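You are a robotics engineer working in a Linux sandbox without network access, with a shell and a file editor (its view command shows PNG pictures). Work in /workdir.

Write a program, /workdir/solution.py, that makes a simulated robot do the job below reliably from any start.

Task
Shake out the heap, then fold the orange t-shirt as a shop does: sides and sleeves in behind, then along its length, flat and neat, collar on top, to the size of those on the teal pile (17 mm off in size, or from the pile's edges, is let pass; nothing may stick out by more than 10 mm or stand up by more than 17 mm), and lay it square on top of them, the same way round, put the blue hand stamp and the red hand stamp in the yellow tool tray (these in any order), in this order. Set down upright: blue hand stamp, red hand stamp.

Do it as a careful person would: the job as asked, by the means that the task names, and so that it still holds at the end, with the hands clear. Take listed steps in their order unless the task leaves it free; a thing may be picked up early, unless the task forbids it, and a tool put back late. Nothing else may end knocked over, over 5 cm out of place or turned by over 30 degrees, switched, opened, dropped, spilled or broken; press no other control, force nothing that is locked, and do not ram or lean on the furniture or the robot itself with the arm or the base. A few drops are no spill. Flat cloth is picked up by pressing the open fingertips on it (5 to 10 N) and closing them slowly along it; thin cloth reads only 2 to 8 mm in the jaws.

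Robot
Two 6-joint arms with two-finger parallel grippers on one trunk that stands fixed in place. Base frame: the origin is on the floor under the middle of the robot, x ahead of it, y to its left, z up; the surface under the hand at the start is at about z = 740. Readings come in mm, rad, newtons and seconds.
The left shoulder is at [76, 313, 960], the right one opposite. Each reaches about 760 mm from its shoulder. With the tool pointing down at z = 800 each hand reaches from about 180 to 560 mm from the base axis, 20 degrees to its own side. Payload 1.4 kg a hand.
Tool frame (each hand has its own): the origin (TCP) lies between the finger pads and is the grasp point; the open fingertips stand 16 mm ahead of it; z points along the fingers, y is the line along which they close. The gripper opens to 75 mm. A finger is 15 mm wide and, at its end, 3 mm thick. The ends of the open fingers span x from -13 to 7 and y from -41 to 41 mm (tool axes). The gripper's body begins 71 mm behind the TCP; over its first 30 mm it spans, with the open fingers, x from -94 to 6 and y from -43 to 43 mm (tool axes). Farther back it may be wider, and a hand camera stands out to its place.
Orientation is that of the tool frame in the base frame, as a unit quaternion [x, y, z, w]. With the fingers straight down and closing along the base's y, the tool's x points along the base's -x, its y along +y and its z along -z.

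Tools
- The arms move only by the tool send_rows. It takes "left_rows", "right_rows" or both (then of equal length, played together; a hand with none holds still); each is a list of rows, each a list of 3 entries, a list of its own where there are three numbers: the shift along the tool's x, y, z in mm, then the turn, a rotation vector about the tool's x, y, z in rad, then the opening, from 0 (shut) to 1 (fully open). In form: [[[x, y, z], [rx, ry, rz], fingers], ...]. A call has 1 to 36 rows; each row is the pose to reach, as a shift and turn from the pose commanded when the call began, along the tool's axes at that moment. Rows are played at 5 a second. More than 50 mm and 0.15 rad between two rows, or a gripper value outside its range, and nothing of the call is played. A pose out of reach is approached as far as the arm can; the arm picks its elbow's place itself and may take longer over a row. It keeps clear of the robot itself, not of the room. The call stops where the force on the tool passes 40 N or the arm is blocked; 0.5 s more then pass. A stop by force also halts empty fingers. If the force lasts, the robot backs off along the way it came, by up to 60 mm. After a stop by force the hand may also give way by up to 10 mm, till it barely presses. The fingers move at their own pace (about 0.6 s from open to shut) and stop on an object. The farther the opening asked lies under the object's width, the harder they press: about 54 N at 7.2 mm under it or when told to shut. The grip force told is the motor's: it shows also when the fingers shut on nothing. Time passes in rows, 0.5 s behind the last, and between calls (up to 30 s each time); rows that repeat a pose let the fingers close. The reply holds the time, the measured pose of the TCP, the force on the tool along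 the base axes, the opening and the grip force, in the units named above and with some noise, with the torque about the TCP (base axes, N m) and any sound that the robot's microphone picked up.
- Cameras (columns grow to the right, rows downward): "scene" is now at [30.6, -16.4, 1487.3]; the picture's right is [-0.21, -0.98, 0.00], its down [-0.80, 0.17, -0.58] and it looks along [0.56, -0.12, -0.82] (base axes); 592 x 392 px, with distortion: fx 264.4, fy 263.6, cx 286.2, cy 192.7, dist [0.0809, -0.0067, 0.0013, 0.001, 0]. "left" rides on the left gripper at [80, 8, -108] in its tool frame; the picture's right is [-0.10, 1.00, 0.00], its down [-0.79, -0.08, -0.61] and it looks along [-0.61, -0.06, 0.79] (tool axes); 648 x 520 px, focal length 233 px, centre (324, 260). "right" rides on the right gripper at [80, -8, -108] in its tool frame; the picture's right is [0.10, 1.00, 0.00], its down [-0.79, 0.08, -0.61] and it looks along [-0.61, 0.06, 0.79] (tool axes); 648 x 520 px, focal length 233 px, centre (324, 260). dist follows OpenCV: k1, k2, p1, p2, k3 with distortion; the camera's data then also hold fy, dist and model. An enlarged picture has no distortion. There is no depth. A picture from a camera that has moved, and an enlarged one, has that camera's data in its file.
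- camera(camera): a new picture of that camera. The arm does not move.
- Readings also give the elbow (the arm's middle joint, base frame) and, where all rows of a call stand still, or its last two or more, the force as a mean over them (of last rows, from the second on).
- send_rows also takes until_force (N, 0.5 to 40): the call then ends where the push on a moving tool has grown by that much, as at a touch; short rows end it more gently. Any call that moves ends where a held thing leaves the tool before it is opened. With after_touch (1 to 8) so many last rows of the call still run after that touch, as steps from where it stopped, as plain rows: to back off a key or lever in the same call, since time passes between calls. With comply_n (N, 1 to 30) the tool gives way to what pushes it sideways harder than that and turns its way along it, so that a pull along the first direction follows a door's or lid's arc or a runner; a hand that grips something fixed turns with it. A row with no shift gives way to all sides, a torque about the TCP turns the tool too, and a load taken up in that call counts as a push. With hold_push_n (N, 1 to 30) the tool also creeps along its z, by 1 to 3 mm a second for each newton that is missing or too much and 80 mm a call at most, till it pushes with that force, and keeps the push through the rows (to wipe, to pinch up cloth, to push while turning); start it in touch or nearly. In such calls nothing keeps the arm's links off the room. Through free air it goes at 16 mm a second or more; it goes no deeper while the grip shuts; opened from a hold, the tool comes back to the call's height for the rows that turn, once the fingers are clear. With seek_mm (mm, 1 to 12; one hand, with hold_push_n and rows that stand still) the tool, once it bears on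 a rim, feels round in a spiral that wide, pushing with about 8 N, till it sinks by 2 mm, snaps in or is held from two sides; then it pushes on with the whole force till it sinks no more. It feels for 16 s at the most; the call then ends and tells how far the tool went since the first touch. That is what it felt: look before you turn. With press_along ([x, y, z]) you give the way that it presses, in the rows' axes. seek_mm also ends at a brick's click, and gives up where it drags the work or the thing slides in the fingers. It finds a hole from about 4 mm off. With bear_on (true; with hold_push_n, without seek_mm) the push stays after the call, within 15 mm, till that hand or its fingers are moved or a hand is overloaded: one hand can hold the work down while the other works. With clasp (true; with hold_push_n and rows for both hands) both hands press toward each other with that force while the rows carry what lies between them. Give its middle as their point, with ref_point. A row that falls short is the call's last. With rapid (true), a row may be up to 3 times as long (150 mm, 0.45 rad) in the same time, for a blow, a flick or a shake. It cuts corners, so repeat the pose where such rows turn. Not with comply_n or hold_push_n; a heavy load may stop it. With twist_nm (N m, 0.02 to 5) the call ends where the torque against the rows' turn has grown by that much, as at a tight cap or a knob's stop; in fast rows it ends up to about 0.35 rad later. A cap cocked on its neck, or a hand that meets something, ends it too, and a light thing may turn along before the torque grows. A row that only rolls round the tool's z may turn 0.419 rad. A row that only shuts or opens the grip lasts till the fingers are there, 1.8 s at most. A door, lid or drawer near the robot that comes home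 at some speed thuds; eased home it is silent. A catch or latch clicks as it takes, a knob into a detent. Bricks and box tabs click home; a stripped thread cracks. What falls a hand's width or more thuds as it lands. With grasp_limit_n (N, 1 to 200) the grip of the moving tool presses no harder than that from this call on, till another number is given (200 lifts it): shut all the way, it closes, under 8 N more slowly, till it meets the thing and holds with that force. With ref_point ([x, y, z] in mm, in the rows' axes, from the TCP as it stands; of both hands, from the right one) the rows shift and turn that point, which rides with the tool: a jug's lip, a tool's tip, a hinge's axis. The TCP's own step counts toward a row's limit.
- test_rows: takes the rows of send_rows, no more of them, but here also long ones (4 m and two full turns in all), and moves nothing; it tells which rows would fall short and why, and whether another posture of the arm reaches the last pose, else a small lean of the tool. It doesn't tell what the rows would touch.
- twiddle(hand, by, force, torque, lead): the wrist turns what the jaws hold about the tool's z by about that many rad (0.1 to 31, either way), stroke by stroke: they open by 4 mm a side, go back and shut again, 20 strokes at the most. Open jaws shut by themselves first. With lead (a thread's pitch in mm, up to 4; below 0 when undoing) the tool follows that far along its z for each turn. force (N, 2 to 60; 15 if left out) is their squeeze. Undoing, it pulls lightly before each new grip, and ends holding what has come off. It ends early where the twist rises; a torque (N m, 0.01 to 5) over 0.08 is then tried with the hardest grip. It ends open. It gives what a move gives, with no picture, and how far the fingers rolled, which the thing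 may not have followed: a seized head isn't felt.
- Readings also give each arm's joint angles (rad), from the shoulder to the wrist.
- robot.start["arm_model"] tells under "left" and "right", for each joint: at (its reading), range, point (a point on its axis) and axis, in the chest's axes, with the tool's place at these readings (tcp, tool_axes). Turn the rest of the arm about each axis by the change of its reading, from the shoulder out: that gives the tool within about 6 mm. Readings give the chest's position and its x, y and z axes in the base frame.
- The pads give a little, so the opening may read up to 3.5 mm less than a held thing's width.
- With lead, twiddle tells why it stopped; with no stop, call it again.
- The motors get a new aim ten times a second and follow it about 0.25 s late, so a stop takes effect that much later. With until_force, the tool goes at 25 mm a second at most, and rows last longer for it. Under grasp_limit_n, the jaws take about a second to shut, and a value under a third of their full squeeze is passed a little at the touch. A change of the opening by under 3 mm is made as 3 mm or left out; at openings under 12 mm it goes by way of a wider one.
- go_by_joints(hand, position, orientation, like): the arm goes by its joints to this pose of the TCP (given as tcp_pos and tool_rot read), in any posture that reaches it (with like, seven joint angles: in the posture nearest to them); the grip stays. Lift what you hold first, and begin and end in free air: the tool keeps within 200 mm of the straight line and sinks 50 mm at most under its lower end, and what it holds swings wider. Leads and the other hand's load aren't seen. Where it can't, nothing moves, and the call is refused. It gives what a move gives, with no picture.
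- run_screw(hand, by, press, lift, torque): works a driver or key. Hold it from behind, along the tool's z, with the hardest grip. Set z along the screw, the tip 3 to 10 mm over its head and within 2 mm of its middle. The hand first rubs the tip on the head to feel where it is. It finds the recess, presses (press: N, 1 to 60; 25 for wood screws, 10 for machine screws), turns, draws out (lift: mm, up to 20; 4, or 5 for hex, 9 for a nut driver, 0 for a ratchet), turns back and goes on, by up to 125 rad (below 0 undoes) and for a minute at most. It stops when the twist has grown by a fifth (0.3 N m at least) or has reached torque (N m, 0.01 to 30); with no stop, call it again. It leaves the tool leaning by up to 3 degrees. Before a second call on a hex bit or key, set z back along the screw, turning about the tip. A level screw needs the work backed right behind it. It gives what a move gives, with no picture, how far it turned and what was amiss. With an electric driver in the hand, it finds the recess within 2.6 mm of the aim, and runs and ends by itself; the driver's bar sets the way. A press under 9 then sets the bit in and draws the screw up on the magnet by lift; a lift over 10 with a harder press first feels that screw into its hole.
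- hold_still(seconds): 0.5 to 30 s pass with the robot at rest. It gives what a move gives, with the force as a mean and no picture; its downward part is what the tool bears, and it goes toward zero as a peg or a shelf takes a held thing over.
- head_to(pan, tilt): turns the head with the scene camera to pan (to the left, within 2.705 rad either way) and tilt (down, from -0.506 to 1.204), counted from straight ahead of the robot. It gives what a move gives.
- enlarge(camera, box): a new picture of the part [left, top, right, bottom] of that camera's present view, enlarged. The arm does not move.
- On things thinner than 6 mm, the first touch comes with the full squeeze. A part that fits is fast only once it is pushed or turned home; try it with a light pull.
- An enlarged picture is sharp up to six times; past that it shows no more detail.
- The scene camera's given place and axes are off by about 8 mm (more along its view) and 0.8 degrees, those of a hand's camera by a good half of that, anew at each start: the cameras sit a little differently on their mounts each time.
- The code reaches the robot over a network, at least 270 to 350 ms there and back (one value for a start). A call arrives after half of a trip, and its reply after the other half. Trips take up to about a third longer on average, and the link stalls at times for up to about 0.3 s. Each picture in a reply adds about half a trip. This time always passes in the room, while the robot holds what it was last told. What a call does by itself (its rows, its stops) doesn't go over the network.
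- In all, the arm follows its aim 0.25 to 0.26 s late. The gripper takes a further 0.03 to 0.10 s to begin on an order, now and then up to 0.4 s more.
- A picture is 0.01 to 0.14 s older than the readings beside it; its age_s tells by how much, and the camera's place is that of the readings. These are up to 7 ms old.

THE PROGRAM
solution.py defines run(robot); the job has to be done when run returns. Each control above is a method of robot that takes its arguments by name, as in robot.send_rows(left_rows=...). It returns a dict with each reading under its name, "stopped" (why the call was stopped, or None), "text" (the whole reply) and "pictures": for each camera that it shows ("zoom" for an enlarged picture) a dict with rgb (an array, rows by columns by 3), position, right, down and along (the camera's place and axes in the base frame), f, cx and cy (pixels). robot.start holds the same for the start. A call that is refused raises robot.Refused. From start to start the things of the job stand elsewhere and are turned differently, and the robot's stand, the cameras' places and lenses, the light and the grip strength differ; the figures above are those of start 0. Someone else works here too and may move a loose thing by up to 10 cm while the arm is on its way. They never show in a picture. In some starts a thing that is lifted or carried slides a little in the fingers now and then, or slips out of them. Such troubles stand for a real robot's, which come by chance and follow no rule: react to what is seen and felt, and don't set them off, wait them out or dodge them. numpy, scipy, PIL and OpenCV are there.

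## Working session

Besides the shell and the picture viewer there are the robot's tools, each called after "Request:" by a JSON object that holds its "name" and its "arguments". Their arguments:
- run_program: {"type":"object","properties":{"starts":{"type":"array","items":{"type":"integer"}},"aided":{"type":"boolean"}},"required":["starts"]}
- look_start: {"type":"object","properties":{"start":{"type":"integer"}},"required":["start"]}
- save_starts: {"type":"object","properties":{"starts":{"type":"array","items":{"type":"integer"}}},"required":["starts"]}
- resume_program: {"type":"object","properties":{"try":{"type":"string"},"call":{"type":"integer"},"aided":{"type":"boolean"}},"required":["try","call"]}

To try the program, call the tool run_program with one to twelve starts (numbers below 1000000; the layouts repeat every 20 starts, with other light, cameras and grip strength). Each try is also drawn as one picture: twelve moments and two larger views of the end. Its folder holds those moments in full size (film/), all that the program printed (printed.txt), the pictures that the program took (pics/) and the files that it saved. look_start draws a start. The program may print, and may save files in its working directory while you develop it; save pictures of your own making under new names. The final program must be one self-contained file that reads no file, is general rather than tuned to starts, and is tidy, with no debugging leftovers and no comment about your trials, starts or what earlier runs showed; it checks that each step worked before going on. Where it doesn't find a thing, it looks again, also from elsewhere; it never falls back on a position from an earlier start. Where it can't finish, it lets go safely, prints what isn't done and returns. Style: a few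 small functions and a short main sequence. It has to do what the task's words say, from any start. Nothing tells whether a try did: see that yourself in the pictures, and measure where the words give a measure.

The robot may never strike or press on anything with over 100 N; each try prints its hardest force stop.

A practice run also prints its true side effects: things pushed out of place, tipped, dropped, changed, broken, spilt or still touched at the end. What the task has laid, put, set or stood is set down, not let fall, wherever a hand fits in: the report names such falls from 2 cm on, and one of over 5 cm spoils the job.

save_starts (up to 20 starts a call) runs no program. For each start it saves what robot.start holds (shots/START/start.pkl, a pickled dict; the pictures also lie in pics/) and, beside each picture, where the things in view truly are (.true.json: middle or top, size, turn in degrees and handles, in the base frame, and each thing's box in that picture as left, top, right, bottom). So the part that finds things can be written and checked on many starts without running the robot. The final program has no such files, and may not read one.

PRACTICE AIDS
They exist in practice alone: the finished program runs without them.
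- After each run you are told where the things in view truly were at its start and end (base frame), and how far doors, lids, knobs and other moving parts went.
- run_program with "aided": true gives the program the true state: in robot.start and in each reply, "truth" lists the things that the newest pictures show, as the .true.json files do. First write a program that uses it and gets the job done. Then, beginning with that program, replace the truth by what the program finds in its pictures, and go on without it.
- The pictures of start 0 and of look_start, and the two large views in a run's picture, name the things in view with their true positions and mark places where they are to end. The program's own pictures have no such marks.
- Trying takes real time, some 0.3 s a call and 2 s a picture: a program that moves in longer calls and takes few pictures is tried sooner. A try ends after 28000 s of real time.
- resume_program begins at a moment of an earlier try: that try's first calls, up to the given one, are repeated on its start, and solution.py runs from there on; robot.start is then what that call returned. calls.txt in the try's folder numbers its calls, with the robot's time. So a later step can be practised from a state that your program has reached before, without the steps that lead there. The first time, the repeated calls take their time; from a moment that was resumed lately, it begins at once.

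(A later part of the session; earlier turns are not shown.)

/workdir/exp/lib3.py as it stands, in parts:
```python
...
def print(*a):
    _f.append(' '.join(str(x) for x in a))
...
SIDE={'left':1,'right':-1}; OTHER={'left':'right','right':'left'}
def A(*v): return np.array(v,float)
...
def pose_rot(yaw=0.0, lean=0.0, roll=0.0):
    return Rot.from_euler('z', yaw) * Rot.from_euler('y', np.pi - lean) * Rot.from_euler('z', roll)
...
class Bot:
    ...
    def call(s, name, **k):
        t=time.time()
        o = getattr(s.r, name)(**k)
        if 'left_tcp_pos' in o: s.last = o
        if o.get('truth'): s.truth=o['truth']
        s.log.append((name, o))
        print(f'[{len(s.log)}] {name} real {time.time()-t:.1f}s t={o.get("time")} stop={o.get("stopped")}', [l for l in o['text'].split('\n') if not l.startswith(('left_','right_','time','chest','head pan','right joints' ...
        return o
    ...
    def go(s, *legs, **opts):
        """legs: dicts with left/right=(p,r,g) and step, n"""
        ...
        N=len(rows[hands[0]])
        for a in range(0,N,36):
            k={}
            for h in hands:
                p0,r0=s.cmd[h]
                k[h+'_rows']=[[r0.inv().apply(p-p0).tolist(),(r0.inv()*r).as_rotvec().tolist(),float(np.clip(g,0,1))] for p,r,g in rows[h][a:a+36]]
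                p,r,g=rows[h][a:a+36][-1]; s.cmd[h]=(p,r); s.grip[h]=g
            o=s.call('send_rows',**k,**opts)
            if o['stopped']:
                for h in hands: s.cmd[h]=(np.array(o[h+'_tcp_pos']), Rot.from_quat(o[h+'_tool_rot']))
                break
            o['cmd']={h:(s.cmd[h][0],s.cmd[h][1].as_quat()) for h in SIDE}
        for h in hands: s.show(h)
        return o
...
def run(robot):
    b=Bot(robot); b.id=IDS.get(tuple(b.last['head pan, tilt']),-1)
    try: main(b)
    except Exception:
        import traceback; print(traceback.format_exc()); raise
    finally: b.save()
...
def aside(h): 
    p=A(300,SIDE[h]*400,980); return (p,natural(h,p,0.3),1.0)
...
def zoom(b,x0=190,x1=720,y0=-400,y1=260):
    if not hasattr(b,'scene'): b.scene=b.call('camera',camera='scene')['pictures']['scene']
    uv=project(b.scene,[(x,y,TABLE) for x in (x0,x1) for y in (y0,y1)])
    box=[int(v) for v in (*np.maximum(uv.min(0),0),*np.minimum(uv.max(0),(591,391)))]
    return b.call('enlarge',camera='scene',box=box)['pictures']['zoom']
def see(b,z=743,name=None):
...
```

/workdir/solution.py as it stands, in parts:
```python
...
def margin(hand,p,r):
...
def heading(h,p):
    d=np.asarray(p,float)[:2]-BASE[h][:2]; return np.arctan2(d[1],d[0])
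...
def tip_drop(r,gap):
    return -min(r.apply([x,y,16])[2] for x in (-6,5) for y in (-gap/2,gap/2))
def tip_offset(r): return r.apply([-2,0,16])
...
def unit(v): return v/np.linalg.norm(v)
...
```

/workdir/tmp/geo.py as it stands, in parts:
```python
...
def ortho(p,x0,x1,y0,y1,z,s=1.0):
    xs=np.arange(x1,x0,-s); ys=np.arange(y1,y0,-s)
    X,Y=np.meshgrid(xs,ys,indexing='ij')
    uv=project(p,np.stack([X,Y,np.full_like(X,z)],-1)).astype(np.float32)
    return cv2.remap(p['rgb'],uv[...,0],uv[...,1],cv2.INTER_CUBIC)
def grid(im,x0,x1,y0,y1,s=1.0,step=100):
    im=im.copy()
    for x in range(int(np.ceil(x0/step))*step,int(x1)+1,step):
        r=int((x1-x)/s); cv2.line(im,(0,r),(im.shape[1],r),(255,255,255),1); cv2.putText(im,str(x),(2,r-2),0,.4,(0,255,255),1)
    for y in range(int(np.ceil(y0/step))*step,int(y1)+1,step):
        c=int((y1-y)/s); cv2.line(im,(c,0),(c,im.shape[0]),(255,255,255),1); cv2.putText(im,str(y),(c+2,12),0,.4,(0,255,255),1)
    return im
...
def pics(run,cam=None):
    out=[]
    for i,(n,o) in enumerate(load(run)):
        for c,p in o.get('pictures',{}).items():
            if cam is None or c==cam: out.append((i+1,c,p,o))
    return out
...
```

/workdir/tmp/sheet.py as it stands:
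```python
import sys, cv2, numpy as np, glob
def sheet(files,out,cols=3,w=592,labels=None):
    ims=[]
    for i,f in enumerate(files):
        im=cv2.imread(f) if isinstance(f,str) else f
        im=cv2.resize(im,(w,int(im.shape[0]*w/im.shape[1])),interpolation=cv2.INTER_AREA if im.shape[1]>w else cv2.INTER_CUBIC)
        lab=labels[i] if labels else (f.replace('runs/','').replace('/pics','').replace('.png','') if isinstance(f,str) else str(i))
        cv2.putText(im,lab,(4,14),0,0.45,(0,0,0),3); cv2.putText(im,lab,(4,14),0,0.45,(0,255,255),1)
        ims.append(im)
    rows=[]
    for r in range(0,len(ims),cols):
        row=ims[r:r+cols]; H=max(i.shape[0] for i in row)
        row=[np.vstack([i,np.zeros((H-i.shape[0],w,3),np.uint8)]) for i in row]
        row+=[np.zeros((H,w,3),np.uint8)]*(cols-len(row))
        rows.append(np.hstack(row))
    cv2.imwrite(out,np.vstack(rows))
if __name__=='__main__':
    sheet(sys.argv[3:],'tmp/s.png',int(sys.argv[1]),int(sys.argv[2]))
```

```bash
cd /workdir; grep -v skip runs/007_start1/log.txt | sed 's/would meet the robot.s body/BODY/g; s/would meet the other arm/ARM/g' | cut -c1-250 | head -12; echo; grep -v skip runs/007_start1/log.txt | tail -n +7 | sed -E 's/\|.*(rows? [0-9]+[^)]*\)).*/| \1/' | cut -c1-150
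```

```text
[1] head_to real 0.5s t=1.3 stop=None 
[2] send_rows real 1.4s t=3.6 stop=None 
    left cmd [300. 400. 980.] err [-0.6  1.7 -1.3] [-0.7  0.5 -0.3] F [0.6, 1.2, 0.9] gap 74.9 0.1
    right cmd [ 300. -400.  980.] err [-3.7 -0.4  0.1] [-0.1  0.9  0.1] F [-2.3, 1.1, -1.6] gap 74.9 0.1
dict_keys(['stopped', 'text', 'left hand would fall short', 'truth', 'pictures'])
left 0 0 0 neg from [] | left hand would fall short: row 28, 29 (row 28: the arm BODY; short by 10.0 mm and 0.0 rad; no clear posture reaches the last pose from here)
left 0 30 0 neg from [] | left hand would fall short: row 13, 14, 15, 16, 17, 18, 19, 20, 21, 22, 23, 24, 25, 26, 27, 28, 29 (row 13: the arm BODY; short by 5.0 mm and 0.0 rad; no clear posture reaches the last pose from here)
left 0 55 0 neg from [] | left hand would fall short: row 16, 17, 18, 19, 20, 21, 22, 23, 24, 25, 26, 27, 28, 29 (row 16: the arm BODY; short by 12.0 mm and 0.0 rad; no clear posture reaches the last pose from here)
left 0 55 90 neg from [] | left hand would fall short: row 11, 12, 13, 14, 15, 16, 17, 18, 19, 20, 21, 22, 23, 24, 25, 26, 27, 28, 29 (row 11: the arm BODY; short by 5.0 mm and 0.0 rad; no clear posture reaches the last pose from here)
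left 0 30 90 neg from [] | left hand would fall short: row 19, 20, 21, 22, 23, 24, 25, 26, 27, 28, 29 (row 19: the arm BODY; short by 4.0 mm and 0.0 rad; no clear posture reaches the last pose from here)
left 45 0 0 neg from [] | left hand would fall short: row 24, 25, 26, 27, 28, 29 (row 24: the arm BODY; short by 12.0 mm and 0.0 rad; no clear posture reaches the last pose from here)
left 45 30 0 neg from [] | left hand would fall short: row 18, 19, 20, 21, 22, 23, 24, 25, 26, 27, 28, 29 (row 18: the arm BODY; short by 10.0 mm and 0.0 rad; no clear posture reaches the last pose from here)

left 0 30 0 neg from [] | row 13: the arm would meet the robot's body; short by 5.0 mm and 0.0 rad; no clear posture reaches the last pose from here)
left 0 55 0 neg from [] | row 16: the arm would meet the robot's body; short by 12.0 mm and 0.0 rad; no clear posture reaches the last pose from here)
left 0 55 90 neg from [] | row 11: the arm would meet the robot's body; short by 5.0 mm and 0.0 rad; no clear posture reaches the last pose from here)
left 0 30 90 neg from [] | row 19: the arm would meet the robot's body; short by 4.0 mm and 0.0 rad; no clear posture reaches the last pose from here)
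left 45 0 0 neg from [] | row 24: the arm would meet the robot's body; short by 12.0 mm and 0.0 rad; no clear posture reaches the last pose from here)
left 45 30 0 neg from [] | row 18: the arm would meet the robot's body; short by 10.0 mm and 0.0 rad; no clear posture reaches the last pose from here
left 45 55 0 neg from [] | row 20: the arm would meet the robot's body; short by 13.0 mm and 0.0 rad; no clear posture reaches the last pose from here
left 45 55 90 neg from [] | row 12: the arm would meet the robot's body; short by 4.0 mm and 0.0 rad; no clear posture reaches the last pose from here
left 45 55 -90 neg from [] | row 13: the arm would meet the robot's body; short by 5.0 mm and 0.0 rad; no clear posture reaches the last pose from her
left 45 30 90 neg from [] | row 16: the arm would meet the robot's body; short by 11.0 mm and 0.0 rad; no clear posture reaches the last pose from her
left 45 30 -90 neg from [] | row 17: the arm would meet the robot's body; short by 13.0 mm and 0.0 rad; no clear posture reaches the last pose from he
left 90 0 0 neg from [] | row 22: the arm would meet the robot's body; short by 6.0 mm and 0.0 rad; no clear posture reaches the last pose from here)
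left 90 30 0 neg from [] | row 22: the arm would meet the robot's body; short by 6.0 mm and 0.0 rad; no clear posture reaches the last pose from here)
left 90 55 0 neg from [] | row 22: the arm would meet the robot's body; short by 6.0 mm and 0.0 rad; no clear posture reaches the last pose from here)
left 90 55 -90 neg from [] | row 18: the arm would meet the robot's body; short by 6.0 mm and 0.0 rad; no clear posture reaches the last pose from her
left 90 30 -90 neg from [] | row 19: the arm would meet the robot's body; short by 6.0 mm and 0.0 rad; no clear posture reaches the last pose from her
left 135 0 0 neg from [] | row 18: the arm would meet the robot's body; short by 13.0 mm and 0.0 rad; no clear posture reaches the last pose from here
left 135 30 0 neg from [] | row 20: the arm would meet the robot's body; short by 5.0 mm and 0.0 rad; no clear posture reaches the last pose from here
left -45 0 0 neg from [] | row 24: the arm would meet the robot's body; short by 11.0 mm and 0.0 rad; no clear posture reaches the last pose from here
left -45 30 0 neg from [210] | row 16: the arm would meet the robot's body; short by 4.0 mm and 0.0 rad; no clear posture reaches the last pose from h
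left -45 55 0 neg from [330] | row 11: joint 6 at its end (1 is at the shoulder)
left -45 30 90 neg from [] | row 18: the arm would meet the robot's body; short by 4.0 mm and 0.0 rad; no clear posture reaches the last pose from her
right 0 0 0 neg from [] | row 27: the arm would meet the robot's body; short by 11.0 mm and 0.0 rad; no clear posture reaches the last pose from here)
right 0 30 0 neg from [] | row 13: the arm would meet the robot's body; short by 4.0 mm and 0.0 rad; no clear posture reaches the last pose from here)
right 0 55 0 neg from [260] | row 15: the arm would meet the robot's body; short by 4.0 mm and 0.0 rad; no clear posture reaches the last pose from he
right 0 55 90 neg from [] | row 11: the arm would meet the robot's body; short by 5.0 mm and 0.0 rad; no clear posture reaches the last pose from here
right 0 55 -90 neg from [340] | row 11: joint 4 at its end (1 is at the shoulder)
right 0 30 90 neg from [] | row 19: the arm would meet the robot's body; short by 4.0 mm and 0.0 rad; no clear posture reaches the last pose from here
right 0 30 -90 neg from [260] | row 19: joint 3, 6 at its end (1 is at the shoulder)
right 45 0 0 neg from [] | row 24: the arm would meet the robot's body; short by 12.0 mm and 0.0 rad; no clear posture reaches the last pose from here
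right 45 30 0 neg from [190] | row 18: the arm would meet the robot's body; short by 10.0 mm and 0.0 rad; no clear posture reaches the last pose from 
right 45 55 0 neg from [280] | row 16: joint 3 at its end (1 is at the shoulder)
right 45 55 90 neg from [340] | row 10: joint 4 at its end (1 is at the shoulder)
right 45 55 -90 neg from [260] | row 13: the arm would meet the robot's body; short by 5.0 mm and 0.0 rad; no clear posture reaches the last pose from
right 45 30 90 neg from [250] | row 16: the arm would meet the robot's body; short by 13.0 mm and 0.0 rad; no clear posture reaches the last pose from
right 45 30 -90 neg from [210] | row 16: the arm would meet the robot's body; short by 4.0 mm and 0.0 rad; no clear posture reaches the last pose from
right 90 0 0 neg from [] | row 22: the arm would meet the robot's body; short by 6.0 mm and 0.0 rad; no clear posture reaches the last pose from here)
right 90 30 0 neg from [150] | row 22: the arm would meet the robot's body; short by 6.0 mm and 0.0 rad; no clear posture reaches the last pose from h
right 90 55 0 neg from [170] | row 22: the arm would meet the robot's body; short by 6.0 mm and 0.0 rad; no clear posture reaches the last pose from h
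right 90 55 -90 neg from [] | row 18: the arm would meet the robot's body; short by 6.0 mm and 0.0 rad; no clear posture reaches the last pose from he
right 90 30 -90 neg from [] | row 19: the arm would meet the robot's body; short by 6.0 mm and 0.0 rad; no clear posture reaches the last pose from he
right 135 0 0 neg from [] | row 18: the arm would meet the robot's body; short by 13.0 mm and 0.0 rad; no clear posture reaches the last pose from her
right 135 30 -90 neg from [] | row 26: the arm would meet the robot's body; short by 12.0 mm and 0.0 rad; no clear posture reaches the last pose from 
right -45 0 0 neg from [] | row 24: the arm would meet the robot's body; short by 11.0 mm and 0.0 rad; no clear posture reaches the last pose from her
right -45 30 0 neg from [] | row 16: the arm would meet the robot's body; short by 4.0 mm and 0.0 rad; no clear posture reaches the last pose from her
right -45 55 0 neg from [240] | row 19: the arm would meet the robot's body; short by 11.0 mm and 0.0 rad; no clear posture reaches the last pose from
right -45 55 90 neg from [] | row 14: the arm would meet the robot's body; short by 8.0 mm and 0.0 rad; no clear posture reaches the last pose from he
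right -45 30 90 neg from [] | row 18: the arm would meet the robot's body; short by 4.0 mm and 0.0 rad; no clear posture reaches the last pose from he
right -90 0 0 neg from [200] | row 22: the arm would meet the robot's body; short by 7.0 mm and 0.0 rad; no clear posture reaches the last pose from h
right -90 30 90 neg from [] | row 20: the arm would meet the robot's body; short by 8.0 mm and 0.0 rad; no clear posture reaches the last pose from he
both 300 0 0 0 | every row is in reach
both 300 0 30 0 | left hand would fall short: row 2, 3, 4, 5, 6, 7, 8, 9, 10, 11, 12, 13, 14, 15, 16, 17, 18, 19, 20, 21, 22, 23, 24, 25, 26, 27, 28, 
both 300 0 55 90 | every row is in reach
both 300 45 0 0 | every row is in reach
both 300 45 30 0 | every row is in reach
both 300 45 55 0 | every row is in reach
both 300 45 55 -90 | left hand would fall short: row 2, 3, 4, 5, 6, 7, 8, 9, 10, 11, 12, 13, 14, 15, 16, 17, 18, 19, 20, 21, 22, 23, 24, 25, 26, 27, 2
both 300 90 0 0 | every row is in reach
both 300 90 30 0 | every row is in reach
both 300 90 55 0 | every row is in reach
both 300 90 55 -90 | every row is in reach
both 300 -45 0 0 | every row is in reach
both 300 -45 30 0 | every row is in reach
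both 300 -45 55 90 | row 1: the arm would meet the other arm; short by 15.0 mm and 0.07 rad; no clear posture reaches the last pose from here; it does
both 450 0 0 0 | row 24: the arm can't take that pose from this posture; short by 4.0 mm and 0.0 rad; no clear posture reaches the last pose from here
both 450 0 30 0 | row 21: the arm would meet the other arm; short by 4.0 mm and 0.0 rad; another posture of the arm reaches the last pose)
both 450 0 55 0 | every row is in reach
both 450 0 55 90 | every row is in reach
both 450 45 30 0 | every row is in reach
both 450 45 55 0 | every row is in reach
both 450 45 55 -90 | every row is in reach
both 450 90 0 0 | row 12: the arm would meet the other arm; short by 6.0 mm and 0.0 rad; no clear posture reaches the last pose from here; it does wit
both 450 90 30 0 | row 30: the arm would meet the other arm; short by 5.0 mm and 0.0 rad; another posture of the arm reaches the last pose)
both 450 90 55 0 | every row is in reach
both 450 90 55 -90 | every row is in reach
both 450 -45 0 0 | every row is in reach
both 450 -45 30 0 | row 14: the arm would meet the other arm; short by 3.0 mm and 0.0 rad; another posture of the arm reaches the last pose)
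both 450 -45 55 0 | row 31: joint 4 at its end (1 is at the shoulder)
both 620 0 55 0 | every row is in reach
both 620 0 55 90 | every row is in reach
both 620 0 55 -90 | every row is in reach
both 620 45 55 0 | every row is in reach
both 620 45 55 -90 | every row is in reach
```

```bash
cd /workdir; grep -h "out of reach" runs/006_start10/log.txt | cut -c1-420 | head -3; python3 - <<'E'
import sys; sys.path.insert(0,'tmp')
from geo import *
P=pics('005_start10','zoom')
i,c,p,o=P[-1]
im=grid(ortho(p,180,720,-400,260,743,0.8),180,720,-400,260,0.8)
cv2.imwrite('tmp/o.png',im[...,::-1])
E
```

```text
[5] send_rows real 3.6s t=96.4 stop=None ["left hand out of reach, approached as far as the arm can: row 22 (row 22: the arm would meet the robot's body; short by 4.0 mm and 0.0 rad)"]
[8] send_rows real 0.8s t=98.5 stop=None ["left hand out of reach, approached as far as the arm can: row 1 (row 1: the arm would meet the robot's body; short by 21.0 mm and 0.0 rad)"]
[9] send_rows real 2.2s t=99.5 stop=None ["left hand out of reach, approached as far as the arm can: row 1 (row 1: the arm would meet the robot's body; short by 12.0 mm and 0.0 rad)"]
```

View /workdir/tmp/o.png

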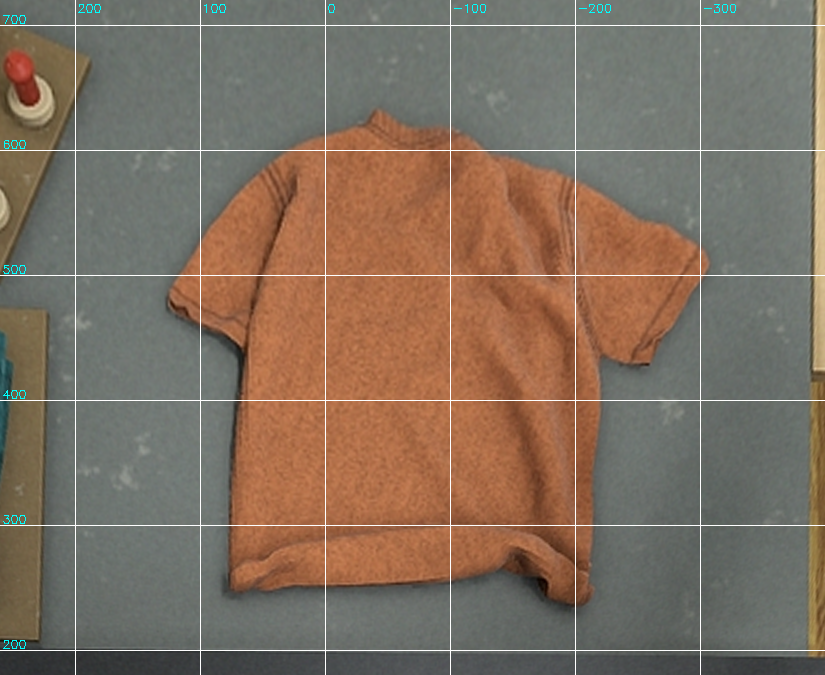

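```bash
cd /workdir; python3 - <<'E'
s=open('exp/lib3.py').read()
s=s.replace("""            if o['stopped']:
""","""            if 'out of reach' in o['text']: raise RuntimeError('short')
            if o['stopped']:
""")
s=s.replace("""import traceback; print(traceback.format_exc()); raise""","""import traceback; print(traceback.format_exc())""")
s+='''
def rot(h,yaw,lean,roll):
    s=SIDE[h]; return pose_rot(-s*np.radians(yaw),np.radians(lean),s*np.radians(roll))
def low_tip(r,gap):
    """offset from the TCP to the middle of the lower fingertip"""
    t=[r.apply([-2,sg*(gap/2+3),16]) for sg in (-1,1)]
    return min(t,key=lambda q:q[2])
def err(b,h): return A(*b.last[h+'_tcp_pos'])-b.cmd[h][0]
def cam(b,*c):
    for k in c: b.call('camera',camera=k)
'''
open('exp/lib4.py','w').write(s)
E
cat exp/lib4.py > solution.py; cat >> solution.py <<'E'
def main(b):
    gap=30
    E={'left':A(370,66),'right':A(370,-216)}
    R={'left':rot('left',90,55,-90),'right':rot('right',90,55,-90)}
    def at(h,d,dz): return A(*(E[h]+[0,-SIDE[h]*d]),740+dz)-low_tip(R[h],gap)
    b.go({h:(at(h,-30,100),R[h],gap/75) for h in SIDE},{h:(at(h,-25,10),None,None) for h in SIDE},{**{h:(at(h,-25,-14),None,None) for h in SIDE},'n':2},{'n':1})
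    cam(b,'left','right')
    b.go({**{h:(at(h,35,-12),None,None) for h in SIDE},'n':5},{'n':1})
    cam(b,'left','right')
    b.go({h:(None,None,0.0) for h in SIDE},{'n':1})
    cam(b,'left','right')
    b.go({h:(at(h,35,70),None,None) for h in SIDE},{'n':1})
    cam(b,'left','right'); zoom(b)
    b.go({h:(at(h,35,-5),None,None) for h in SIDE},{h:(None,None,0.3) for h in SIDE},{'n':1},{**{h:(at(h,-30,0),None,None) for h in SIDE},'n':4},{h:(at(h,-60,100),None,None) for h in SIDE},{h:aside(h) for h in SIDE})
    see(b)
E
```

```text
(no output)
```

Request:
{"name": "resume_program", "arguments": {"try": "005_start10", "call": 19, "aided": true}}

```text
start 10: the program ran to its end; ended at 107 s after 16 calls; force stops 1, the hardest at 40 N; side effects: none; picture: runs/008_start10/film.png
truly, at the start (base frame, mm): orange t-shirt middle [316.0, -252.0, 772.0], its own corners (two of the hem, then the upper outer ends) [[320.0, -331.0, 741.0], [311.0, -259.0, 741.0], [414.0, -203.0, 741.0], [239.0, -307.0, 741.0]], the middle of its top edge [338.0, -168.0, 745.0], 20% lying open; blue hand stamp middle [528.0, 260.0, 771.0], turned -112.0 degrees; tray top [617.0, 345.0, 753.0], turned -112.0 degrees; red hand stamp middle [611.0, 226.0, 771.0], turned -112.0 degrees; folded teal t-shirt middle [330.0, 329.0, 780.0], turned -90.0 degrees; folded teal t-shirt middle [323.0, 334.0, 759.0], turned -92.0 degrees; shirt pile ware board middle [327.0, 332.0, 744.0], turned -91.0 degrees
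truly, at the end (base frame, mm): orange t-shirt middle [406.0, -116.0, 748.0], its own corners (two of the hem, then the upper outer ends) [[255.0, -257.0, 755.0], [278.0, 30.0, 750.0], [456.0, 114.0, 741.0], [526.0, -325.0, 747.0]], the middle of its top edge [585.0, -101.0, 751.0], 72% lying open; blue hand stamp middle [528.0, 260.0, 771.0], turned -112.0 degrees; tray top [617.0, 345.0, 753.0], turned -112.0 degrees; red hand stamp middle [611.0, 226.0, 771.0], turned -112.0 degrees; folded teal t-shirt middle [330.0, 329.0, 780.0], turned -90.0 degrees; folded teal t-shirt middle [323.0, 334.0, 759.0], turned -92.0 degrees; shirt pile ware board middle [327.0, 332.0, 744.0], turned -91.0 degrees; yellow tool tray middle [617.0, 345.0, 764.0], turned -112.0 degrees; class ware board middle [604.0, 315.0, 744.0], turned -112.0 degrees
```

```bash
cd /workdir; cut -c1-250 runs/008_start10/log.txt; ls runs/008_start10/pics; python3 tmp/sheet.py 4 400 $(ls runs/008_start10/pics/*.png | tail -11) runs/008_start10/see*.png
```

```text
[1] send_rows real 1.8s t=92.6 stop=None 
    left cmd [368.   93.8 749.9] err [ 1.9 -2.4  8.1] [-0.1 -0.5  0.1] F [0.0, 0.3, 1.0] gap 29.7 0.0
    right cmd [ 368.  -243.8  749.9] err [ 4.5 -0.9 17.9] [ 0.7  0.4 -1.6] F [-1.1, -4.0, 7.0] gap 29.7 0.0
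[2] camera real 1.2s t=None stop=None 
[3] camera real 0.7s t=None stop=None 
[4] send_rows real 2.8s t=95.0 stop=stopped in row 4 (right hand): the force on the tool passed its limit at 40 N (the readings are from after the stop); the commanded pose is now the measured one ['stops so far: 1, the hardest at 40 N', 'stopped in 
    left cmd [369.2  67.8 759.2] err [0. 0. 0.] [0. 0. 0.] F [0.4, -1.0, -0.2] gap 29.7 0.0
    right cmd [ 373.6 -237.1  770.2] err [0. 0. 0.] [0. 0. 0.] F [-0.5, -0.6, -0.2] gap 30.0 0.1
[5] camera real 1.4s t=None stop=None 
[6] camera real 0.6s t=None stop=None 
[7] send_rows real 3.1s t=97.5 stop=None ['stops so far: 1, the hardest at 40 N']
    left cmd [369.2  67.8 759.2] err [-0.1 -0.1 -0.1] [ 0.   0.1 -0.1] F [0.04, 0.01, -0.25] gap 1.9 52.7
    right cmd [ 373.6 -237.1  770.2] err [ 1.5 -0.6 -1. ] [-0.2 -0.5 -0. ] F [0.4, -0.48, -0.05] gap 0.0 41.4
[8] camera real 1.6s t=None stop=None 
[9] camera real 2.0s t=None stop=None 
[10] send_rows real 5.0s t=99.9 stop=None ['stops so far: 1, the hardest at 40 N']
    left cmd [368.   33.8 833.9] err [ 0.   3.5 -2.6] [-0.3  0.4 -0.3] F [-0.4, -0.8, 0.0] gap 1.9 52.8
    right cmd [ 368.  -183.8  833.9] err [-1.1 -2.3 -5.4] [-0.4 -0.1  0.1] F [1.6, -1.1, -0.5] gap 0.0 40.9
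[11] camera real 1.8s t=None stop=None 
[12] camera real 2.3s t=None stop=None 
[13] camera real 2.2s t=None stop=None 
[14] enlarge real 2.1s t=None stop=None ['2.72 times; it has an f, cx and cy of its own']
[15] send_rows real 11.5s t=106.6 stop=None ['stops so far: 1, the hardest at 40 N']
    left cmd [300. 400. 980.] err [ 0.7 -2.7 -3.3] [-1.   0.3 -0. ] F [-0.6, -0.6, -1.5] gap 74.8 0.1
    right cmd [ 300. -400.  980.] err [ 4.4 -0.7 -2. ] [-0.2 -1.4  0.5] F [0.0, -0.6, -0.2] gap 75.1 0.0
[16] enlarge real 0.8s t=None stop=None ['2.72 times; it has an f, cx and cy of its own']
   area 110432
   truth [[255.0, -257.0, 755.0], [278.0, 30.0, 750.0], [456.0, 114.0, 741.0], [526.0, -325.0, 747.0]] [585.0, -101.0, 751.0] 0.72 786.0
029_zoom.json
029_zoom.png
031_left.json
031_left.png
032_right.json
032_right.png
035_left.json
035_left.png
036_right.json
036_right.png
038_left.json
038_left.png
039_right.json
039_right.png
041_left.json
041_left.png
043_right.json
043_right.png
044_scene.json
044_scene.png
045_zoom.json
045_zoom.png
048_zoom.json
048_zoom.png
```

View /workdir/tmp/s.png

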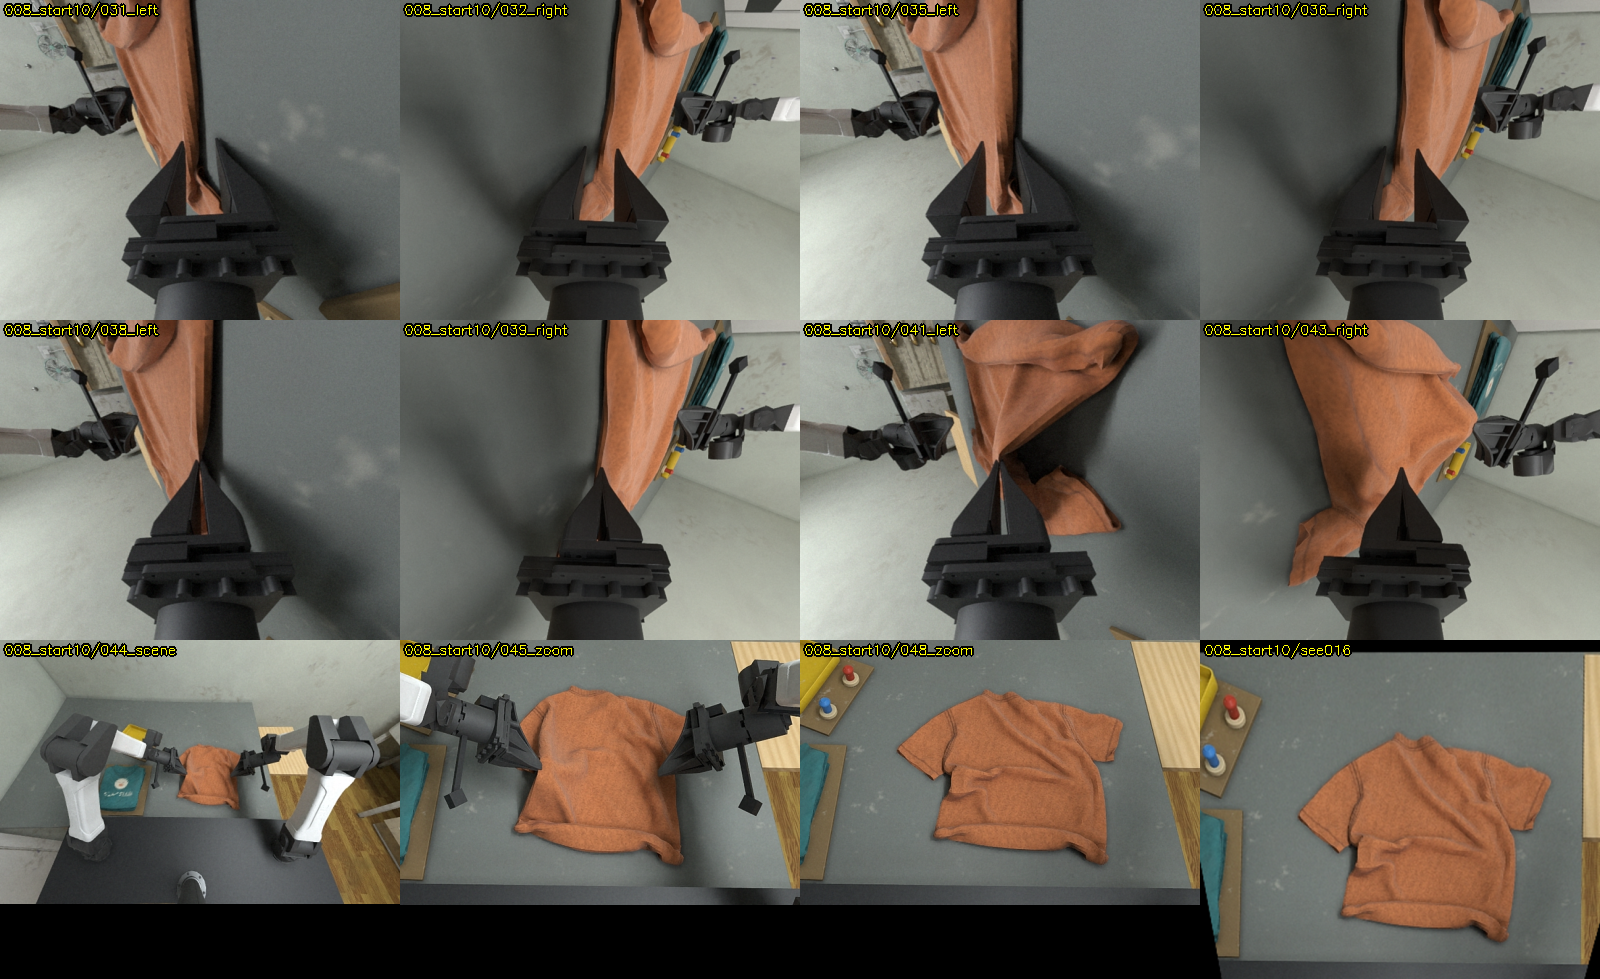

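```bash
cd /workdir; cat >> exp/lib4.py <<'E'
def tilt(v):
    """rotation that makes a downward tool point toward the horizontal vector v (length = angle)"""
    return Rot.from_rotvec([v[1],-v[0],0])
def orient(h,p,out,lean=(0,0),m=0.05):
    """closing along out, pointing toward lean, plus what reach needs"""
    hd=heading(h,p); yaw=hd+(np.arctan2(out[1],out[0])-hd)%np.pi-np.pi/2
    u=A(np.cos(hd),np.sin(hd))
    for l in np.arange(0,1.6,0.04):
        r=tilt(A(*lean)+l*u)*pose_rot(yaw)
        if margin(h,p,r)>m: return r
    raise RuntimeError(f'unreachable {h} {p}')
def tcp(r,xy,z): return A(*xy,z)-tip_offset(r)
def grab(b,T,gap=36,press=14,z=741,dbg=False):
    R={h:orient(h,A(*xy,758),d) for h,(xy,d) in T.items()}
    def at(h,xy,dz): return A(*(xy-tip_offset(R[h])[:2]),z+tip_drop(R[h],gap)+dz)
    b.go({h:(at(h,T[h][0],90),R[h],gap/75) for h in T},{h:(at(h,T[h][0],10),None,None) for h in T},{'n':1})
    E={h:err(b,h)[:2]*0.8 for h in T}
    b.go({**{h:(at(h,T[h][0]-E[h],-press),None,None) for h in T},'n':2},{'n':1})
    if dbg: cam(b,*T)
    b.go({h:(None,None,0.0) for h in T},{'n':1})
    if dbg: cam(b,*T)
    return R
def flip(b,h,xy,out,to,top,lean=0.5,end=8,gap=36):
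    R=grab(b,{h:(xy,out)},gap=gap,dbg=True)
    d=unit(to-xy); legs=[]
    for a in np.radians([30,60,90,120,150,180]):
        q=xy+(to-xy)*(1-np.cos(a))/2; z=743+top*np.sin(a)+end*a/np.pi
        r=orient(h,A(*q,z+16),out,-d*lean*a/np.pi)
        legs.append({h:(tcp(r,q,z),r,None),'step':35})
    b.go(*legs,{'n':1}); cam(b,h)
    p,r=b.cmd[h]
    b.go({h:(None,None,0.35)},{h:(p+[*(d*25),25],None,None),'n':2},{h:(p+[*(d*25),110],None,None)})
E
cat exp/lib4.py > solution.py; cat >> solution.py <<'E'
def main(b):
    flip(b,'right',A(472,-270),A(-0.3,-1),A(472,-68),85)
    b.go({'right':aside('right')}); see(b)
    flip(b,'right',A(262,-203),A(-0.6,-1),A(262,-135),35)
    b.go({'right':aside('right')}); see(b)
    flip(b,'left',A(480,100),A(-0.3,1),A(480,-80),75)
    flip(b,'left',A(270,62),A(-0.6,1),A(270,-12),35)
    b.go({'left':aside('left')}); see(b)
E
```

```text
(no output)
```

Request:
{"name": "resume_program", "arguments": {"try": "005_start10", "call": 19, "aided": true}}

```text
start 10: the program ran to its end; ended at 102 s after 8 calls; force stops 0; side effects: none; picture: runs/009_start10/film.png
truly, at the start (base frame, mm): orange t-shirt middle [316.0, -252.0, 772.0], its own corners (two of the hem, then the upper outer ends) [[320.0, -331.0, 741.0], [311.0, -259.0, 741.0], [414.0, -203.0, 741.0], [239.0, -307.0, 741.0]], the middle of its top edge [338.0, -168.0, 745.0], 20% lying open; blue hand stamp middle [528.0, 260.0, 771.0], turned -112.0 degrees; tray top [617.0, 345.0, 753.0], turned -112.0 degrees; red hand stamp middle [611.0, 226.0, 771.0], turned -112.0 degrees; folded teal t-shirt middle [330.0, 329.0, 780.0], turned -90.0 degrees; folded teal t-shirt middle [323.0, 334.0, 759.0], turned -92.0 degrees; shirt pile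 ware board middle [327.0, 332.0, 744.0], turned -91.0 degrees
truly, at the end (base frame, mm): orange t-shirt middle [411.0, -60.0, 749.0], its own corners (two of the hem, then the upper outer ends) [[303.0, -214.0, 759.0], [242.0, 62.0, 753.0], [469.0, 118.0, 741.0], [492.0, -53.0, 777.0]], the middle of its top edge [603.0, -89.0, 746.0], 59% lying open; blue hand stamp middle [528.0, 260.0, 771.0], turned -112.0 degrees; tray top [617.0, 345.0, 753.0], turned -112.0 degrees; red hand stamp middle [611.0, 226.0, 771.0], turned -112.0 degrees; folded teal t-shirt middle [330.0, 329.0, 780.0], turned -90.0 degrees; folded teal t-shirt middle [323.0, 334.0, 759.0], turned -92.0 degrees; shirt pile ware board middle [327.0, 332.0, 744.0], turned -91.0 degrees; class ware board middle [604.0, 315.0, 744.0], turned -112.0 degrees; yellow tool tray middle [617.0, 345.0, 764.0], turned -112.0 degrees
```

```bash
cd /workdir; R=$(ls -d runs/*|tail -1); cut -c1-200 $R/log.txt | grep -v camera; python3 tmp/sheet.py 5 320 $(ls $R/pics/*{left,right}.png | sort) $R/see*.png
```

```text
[1] send_rows real 1.5s t=91.8 stop=None 
    right cmd [ 470.1 -269.4  767. ] err [ 4.  -2.6  6.8] [-0.1 -0.5 -0.4] F [-0.2, 0.2, 0.4] gap 35.9 0.1
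[2] send_rows real 3.2s t=93.2 stop=None 
    right cmd [ 466.9 -267.4  743. ] err [ 5.2 -3.8 14.9] [-0.2 -0.4 -0.4] F [0.1, -1.5, 8.3] gap 35.9 0.1
[4] send_rows real 7.7s t=95.7 stop=None 
    right cmd [ 466.9 -267.4  743. ] err [ 5.6  0.5 14.7] [ 0.8 -0.7 -0.7] F [-0.06, -0.37, 5.85] gap 3.0 53.8
[6] send_rows real 13.3s t=99.7 stop=None 
    right cmd [467.4 -61.3 764.9] err [ 2.9 -0.3  8.6] [ 1.2  0.9 -0.7] F [-3.3, -3.3, 0.6] gap 2.7 52.7
   !! margin right -0.19
[8] send_rows real 5.8s t=101.9 stop=None ['right hand out of reach, approached as far as the arm can: row 3 (row 3: joint 4 at its end (1 is at the shoulder); short by 13.0 mm and 0.0 rad)']
Traceback (most recent call last):
  File "solution.py", line 104, in run
    try: main(b)
         ~~~~^^^
  File "solution.py", line 295, in main
    flip(b,'right',A(472,-270),A(-0.3,-1),A(472,-68),85)
    ~~~~^^^^^^^^^^^^^^^^^^^^^^^^^^^^^^^^^^^^^^^^^^^^^^^^
  File "solution.py", line 293, in flip
    b.go({h:(None,None,0.35)},{h:(p+[*(d*25),25],None,None),'n':2},{h:(p+[*(d*25),110],None,None)})
    ~~~~^^^^^^^^^^^^^^^^^^^^^^^^^^^^^^^^^^^^^^^^^^^^^^^^^^^^^^^^^^^^^^^^^^^^^^^^^^^^^^^^^^^^^^^^^^^
  File "solution.py", line 88, in go
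    if 'out of reach' in o['text']: raise RuntimeError('short')
                                    ^^^^^^^^^^^^^^^^^^^^^^^^^^^
RuntimeError: short
ls: cannot access 'runs/009_start10/pics/*left.png': No such file or directory
[ WARN:0@0.053] global loadsave.cpp:275 findDecoder imread_('runs/009_start10/see*.png'): can't open/read file: check file path/integrity
Traceback (most recent call last):
  File "/workdir/tmp/sheet.py", line 18, in <module>
    sheet(sys.argv[3:],'tmp/s.png',int(sys.argv[1]),int(sys.argv[2]))
    ~~~~~^^^^^^^^^^^^^^^^^^^^^^^^^^^^^^^^^^^^^^^^^^^^^^^^^^^^^^^^^^^^
  File "/workdir/tmp/sheet.py", line 6, in sheet
    im=cv2.resize(im,(w,int(im.shape[0]*w/im.shape[1])),interpolation=cv2.INTER_AREA if im.shape[1]>w else cv2.INTER_CUBIC)
                            ^^^^^^^^
AttributeError: 'NoneType' object has no attribute 'shape'
```

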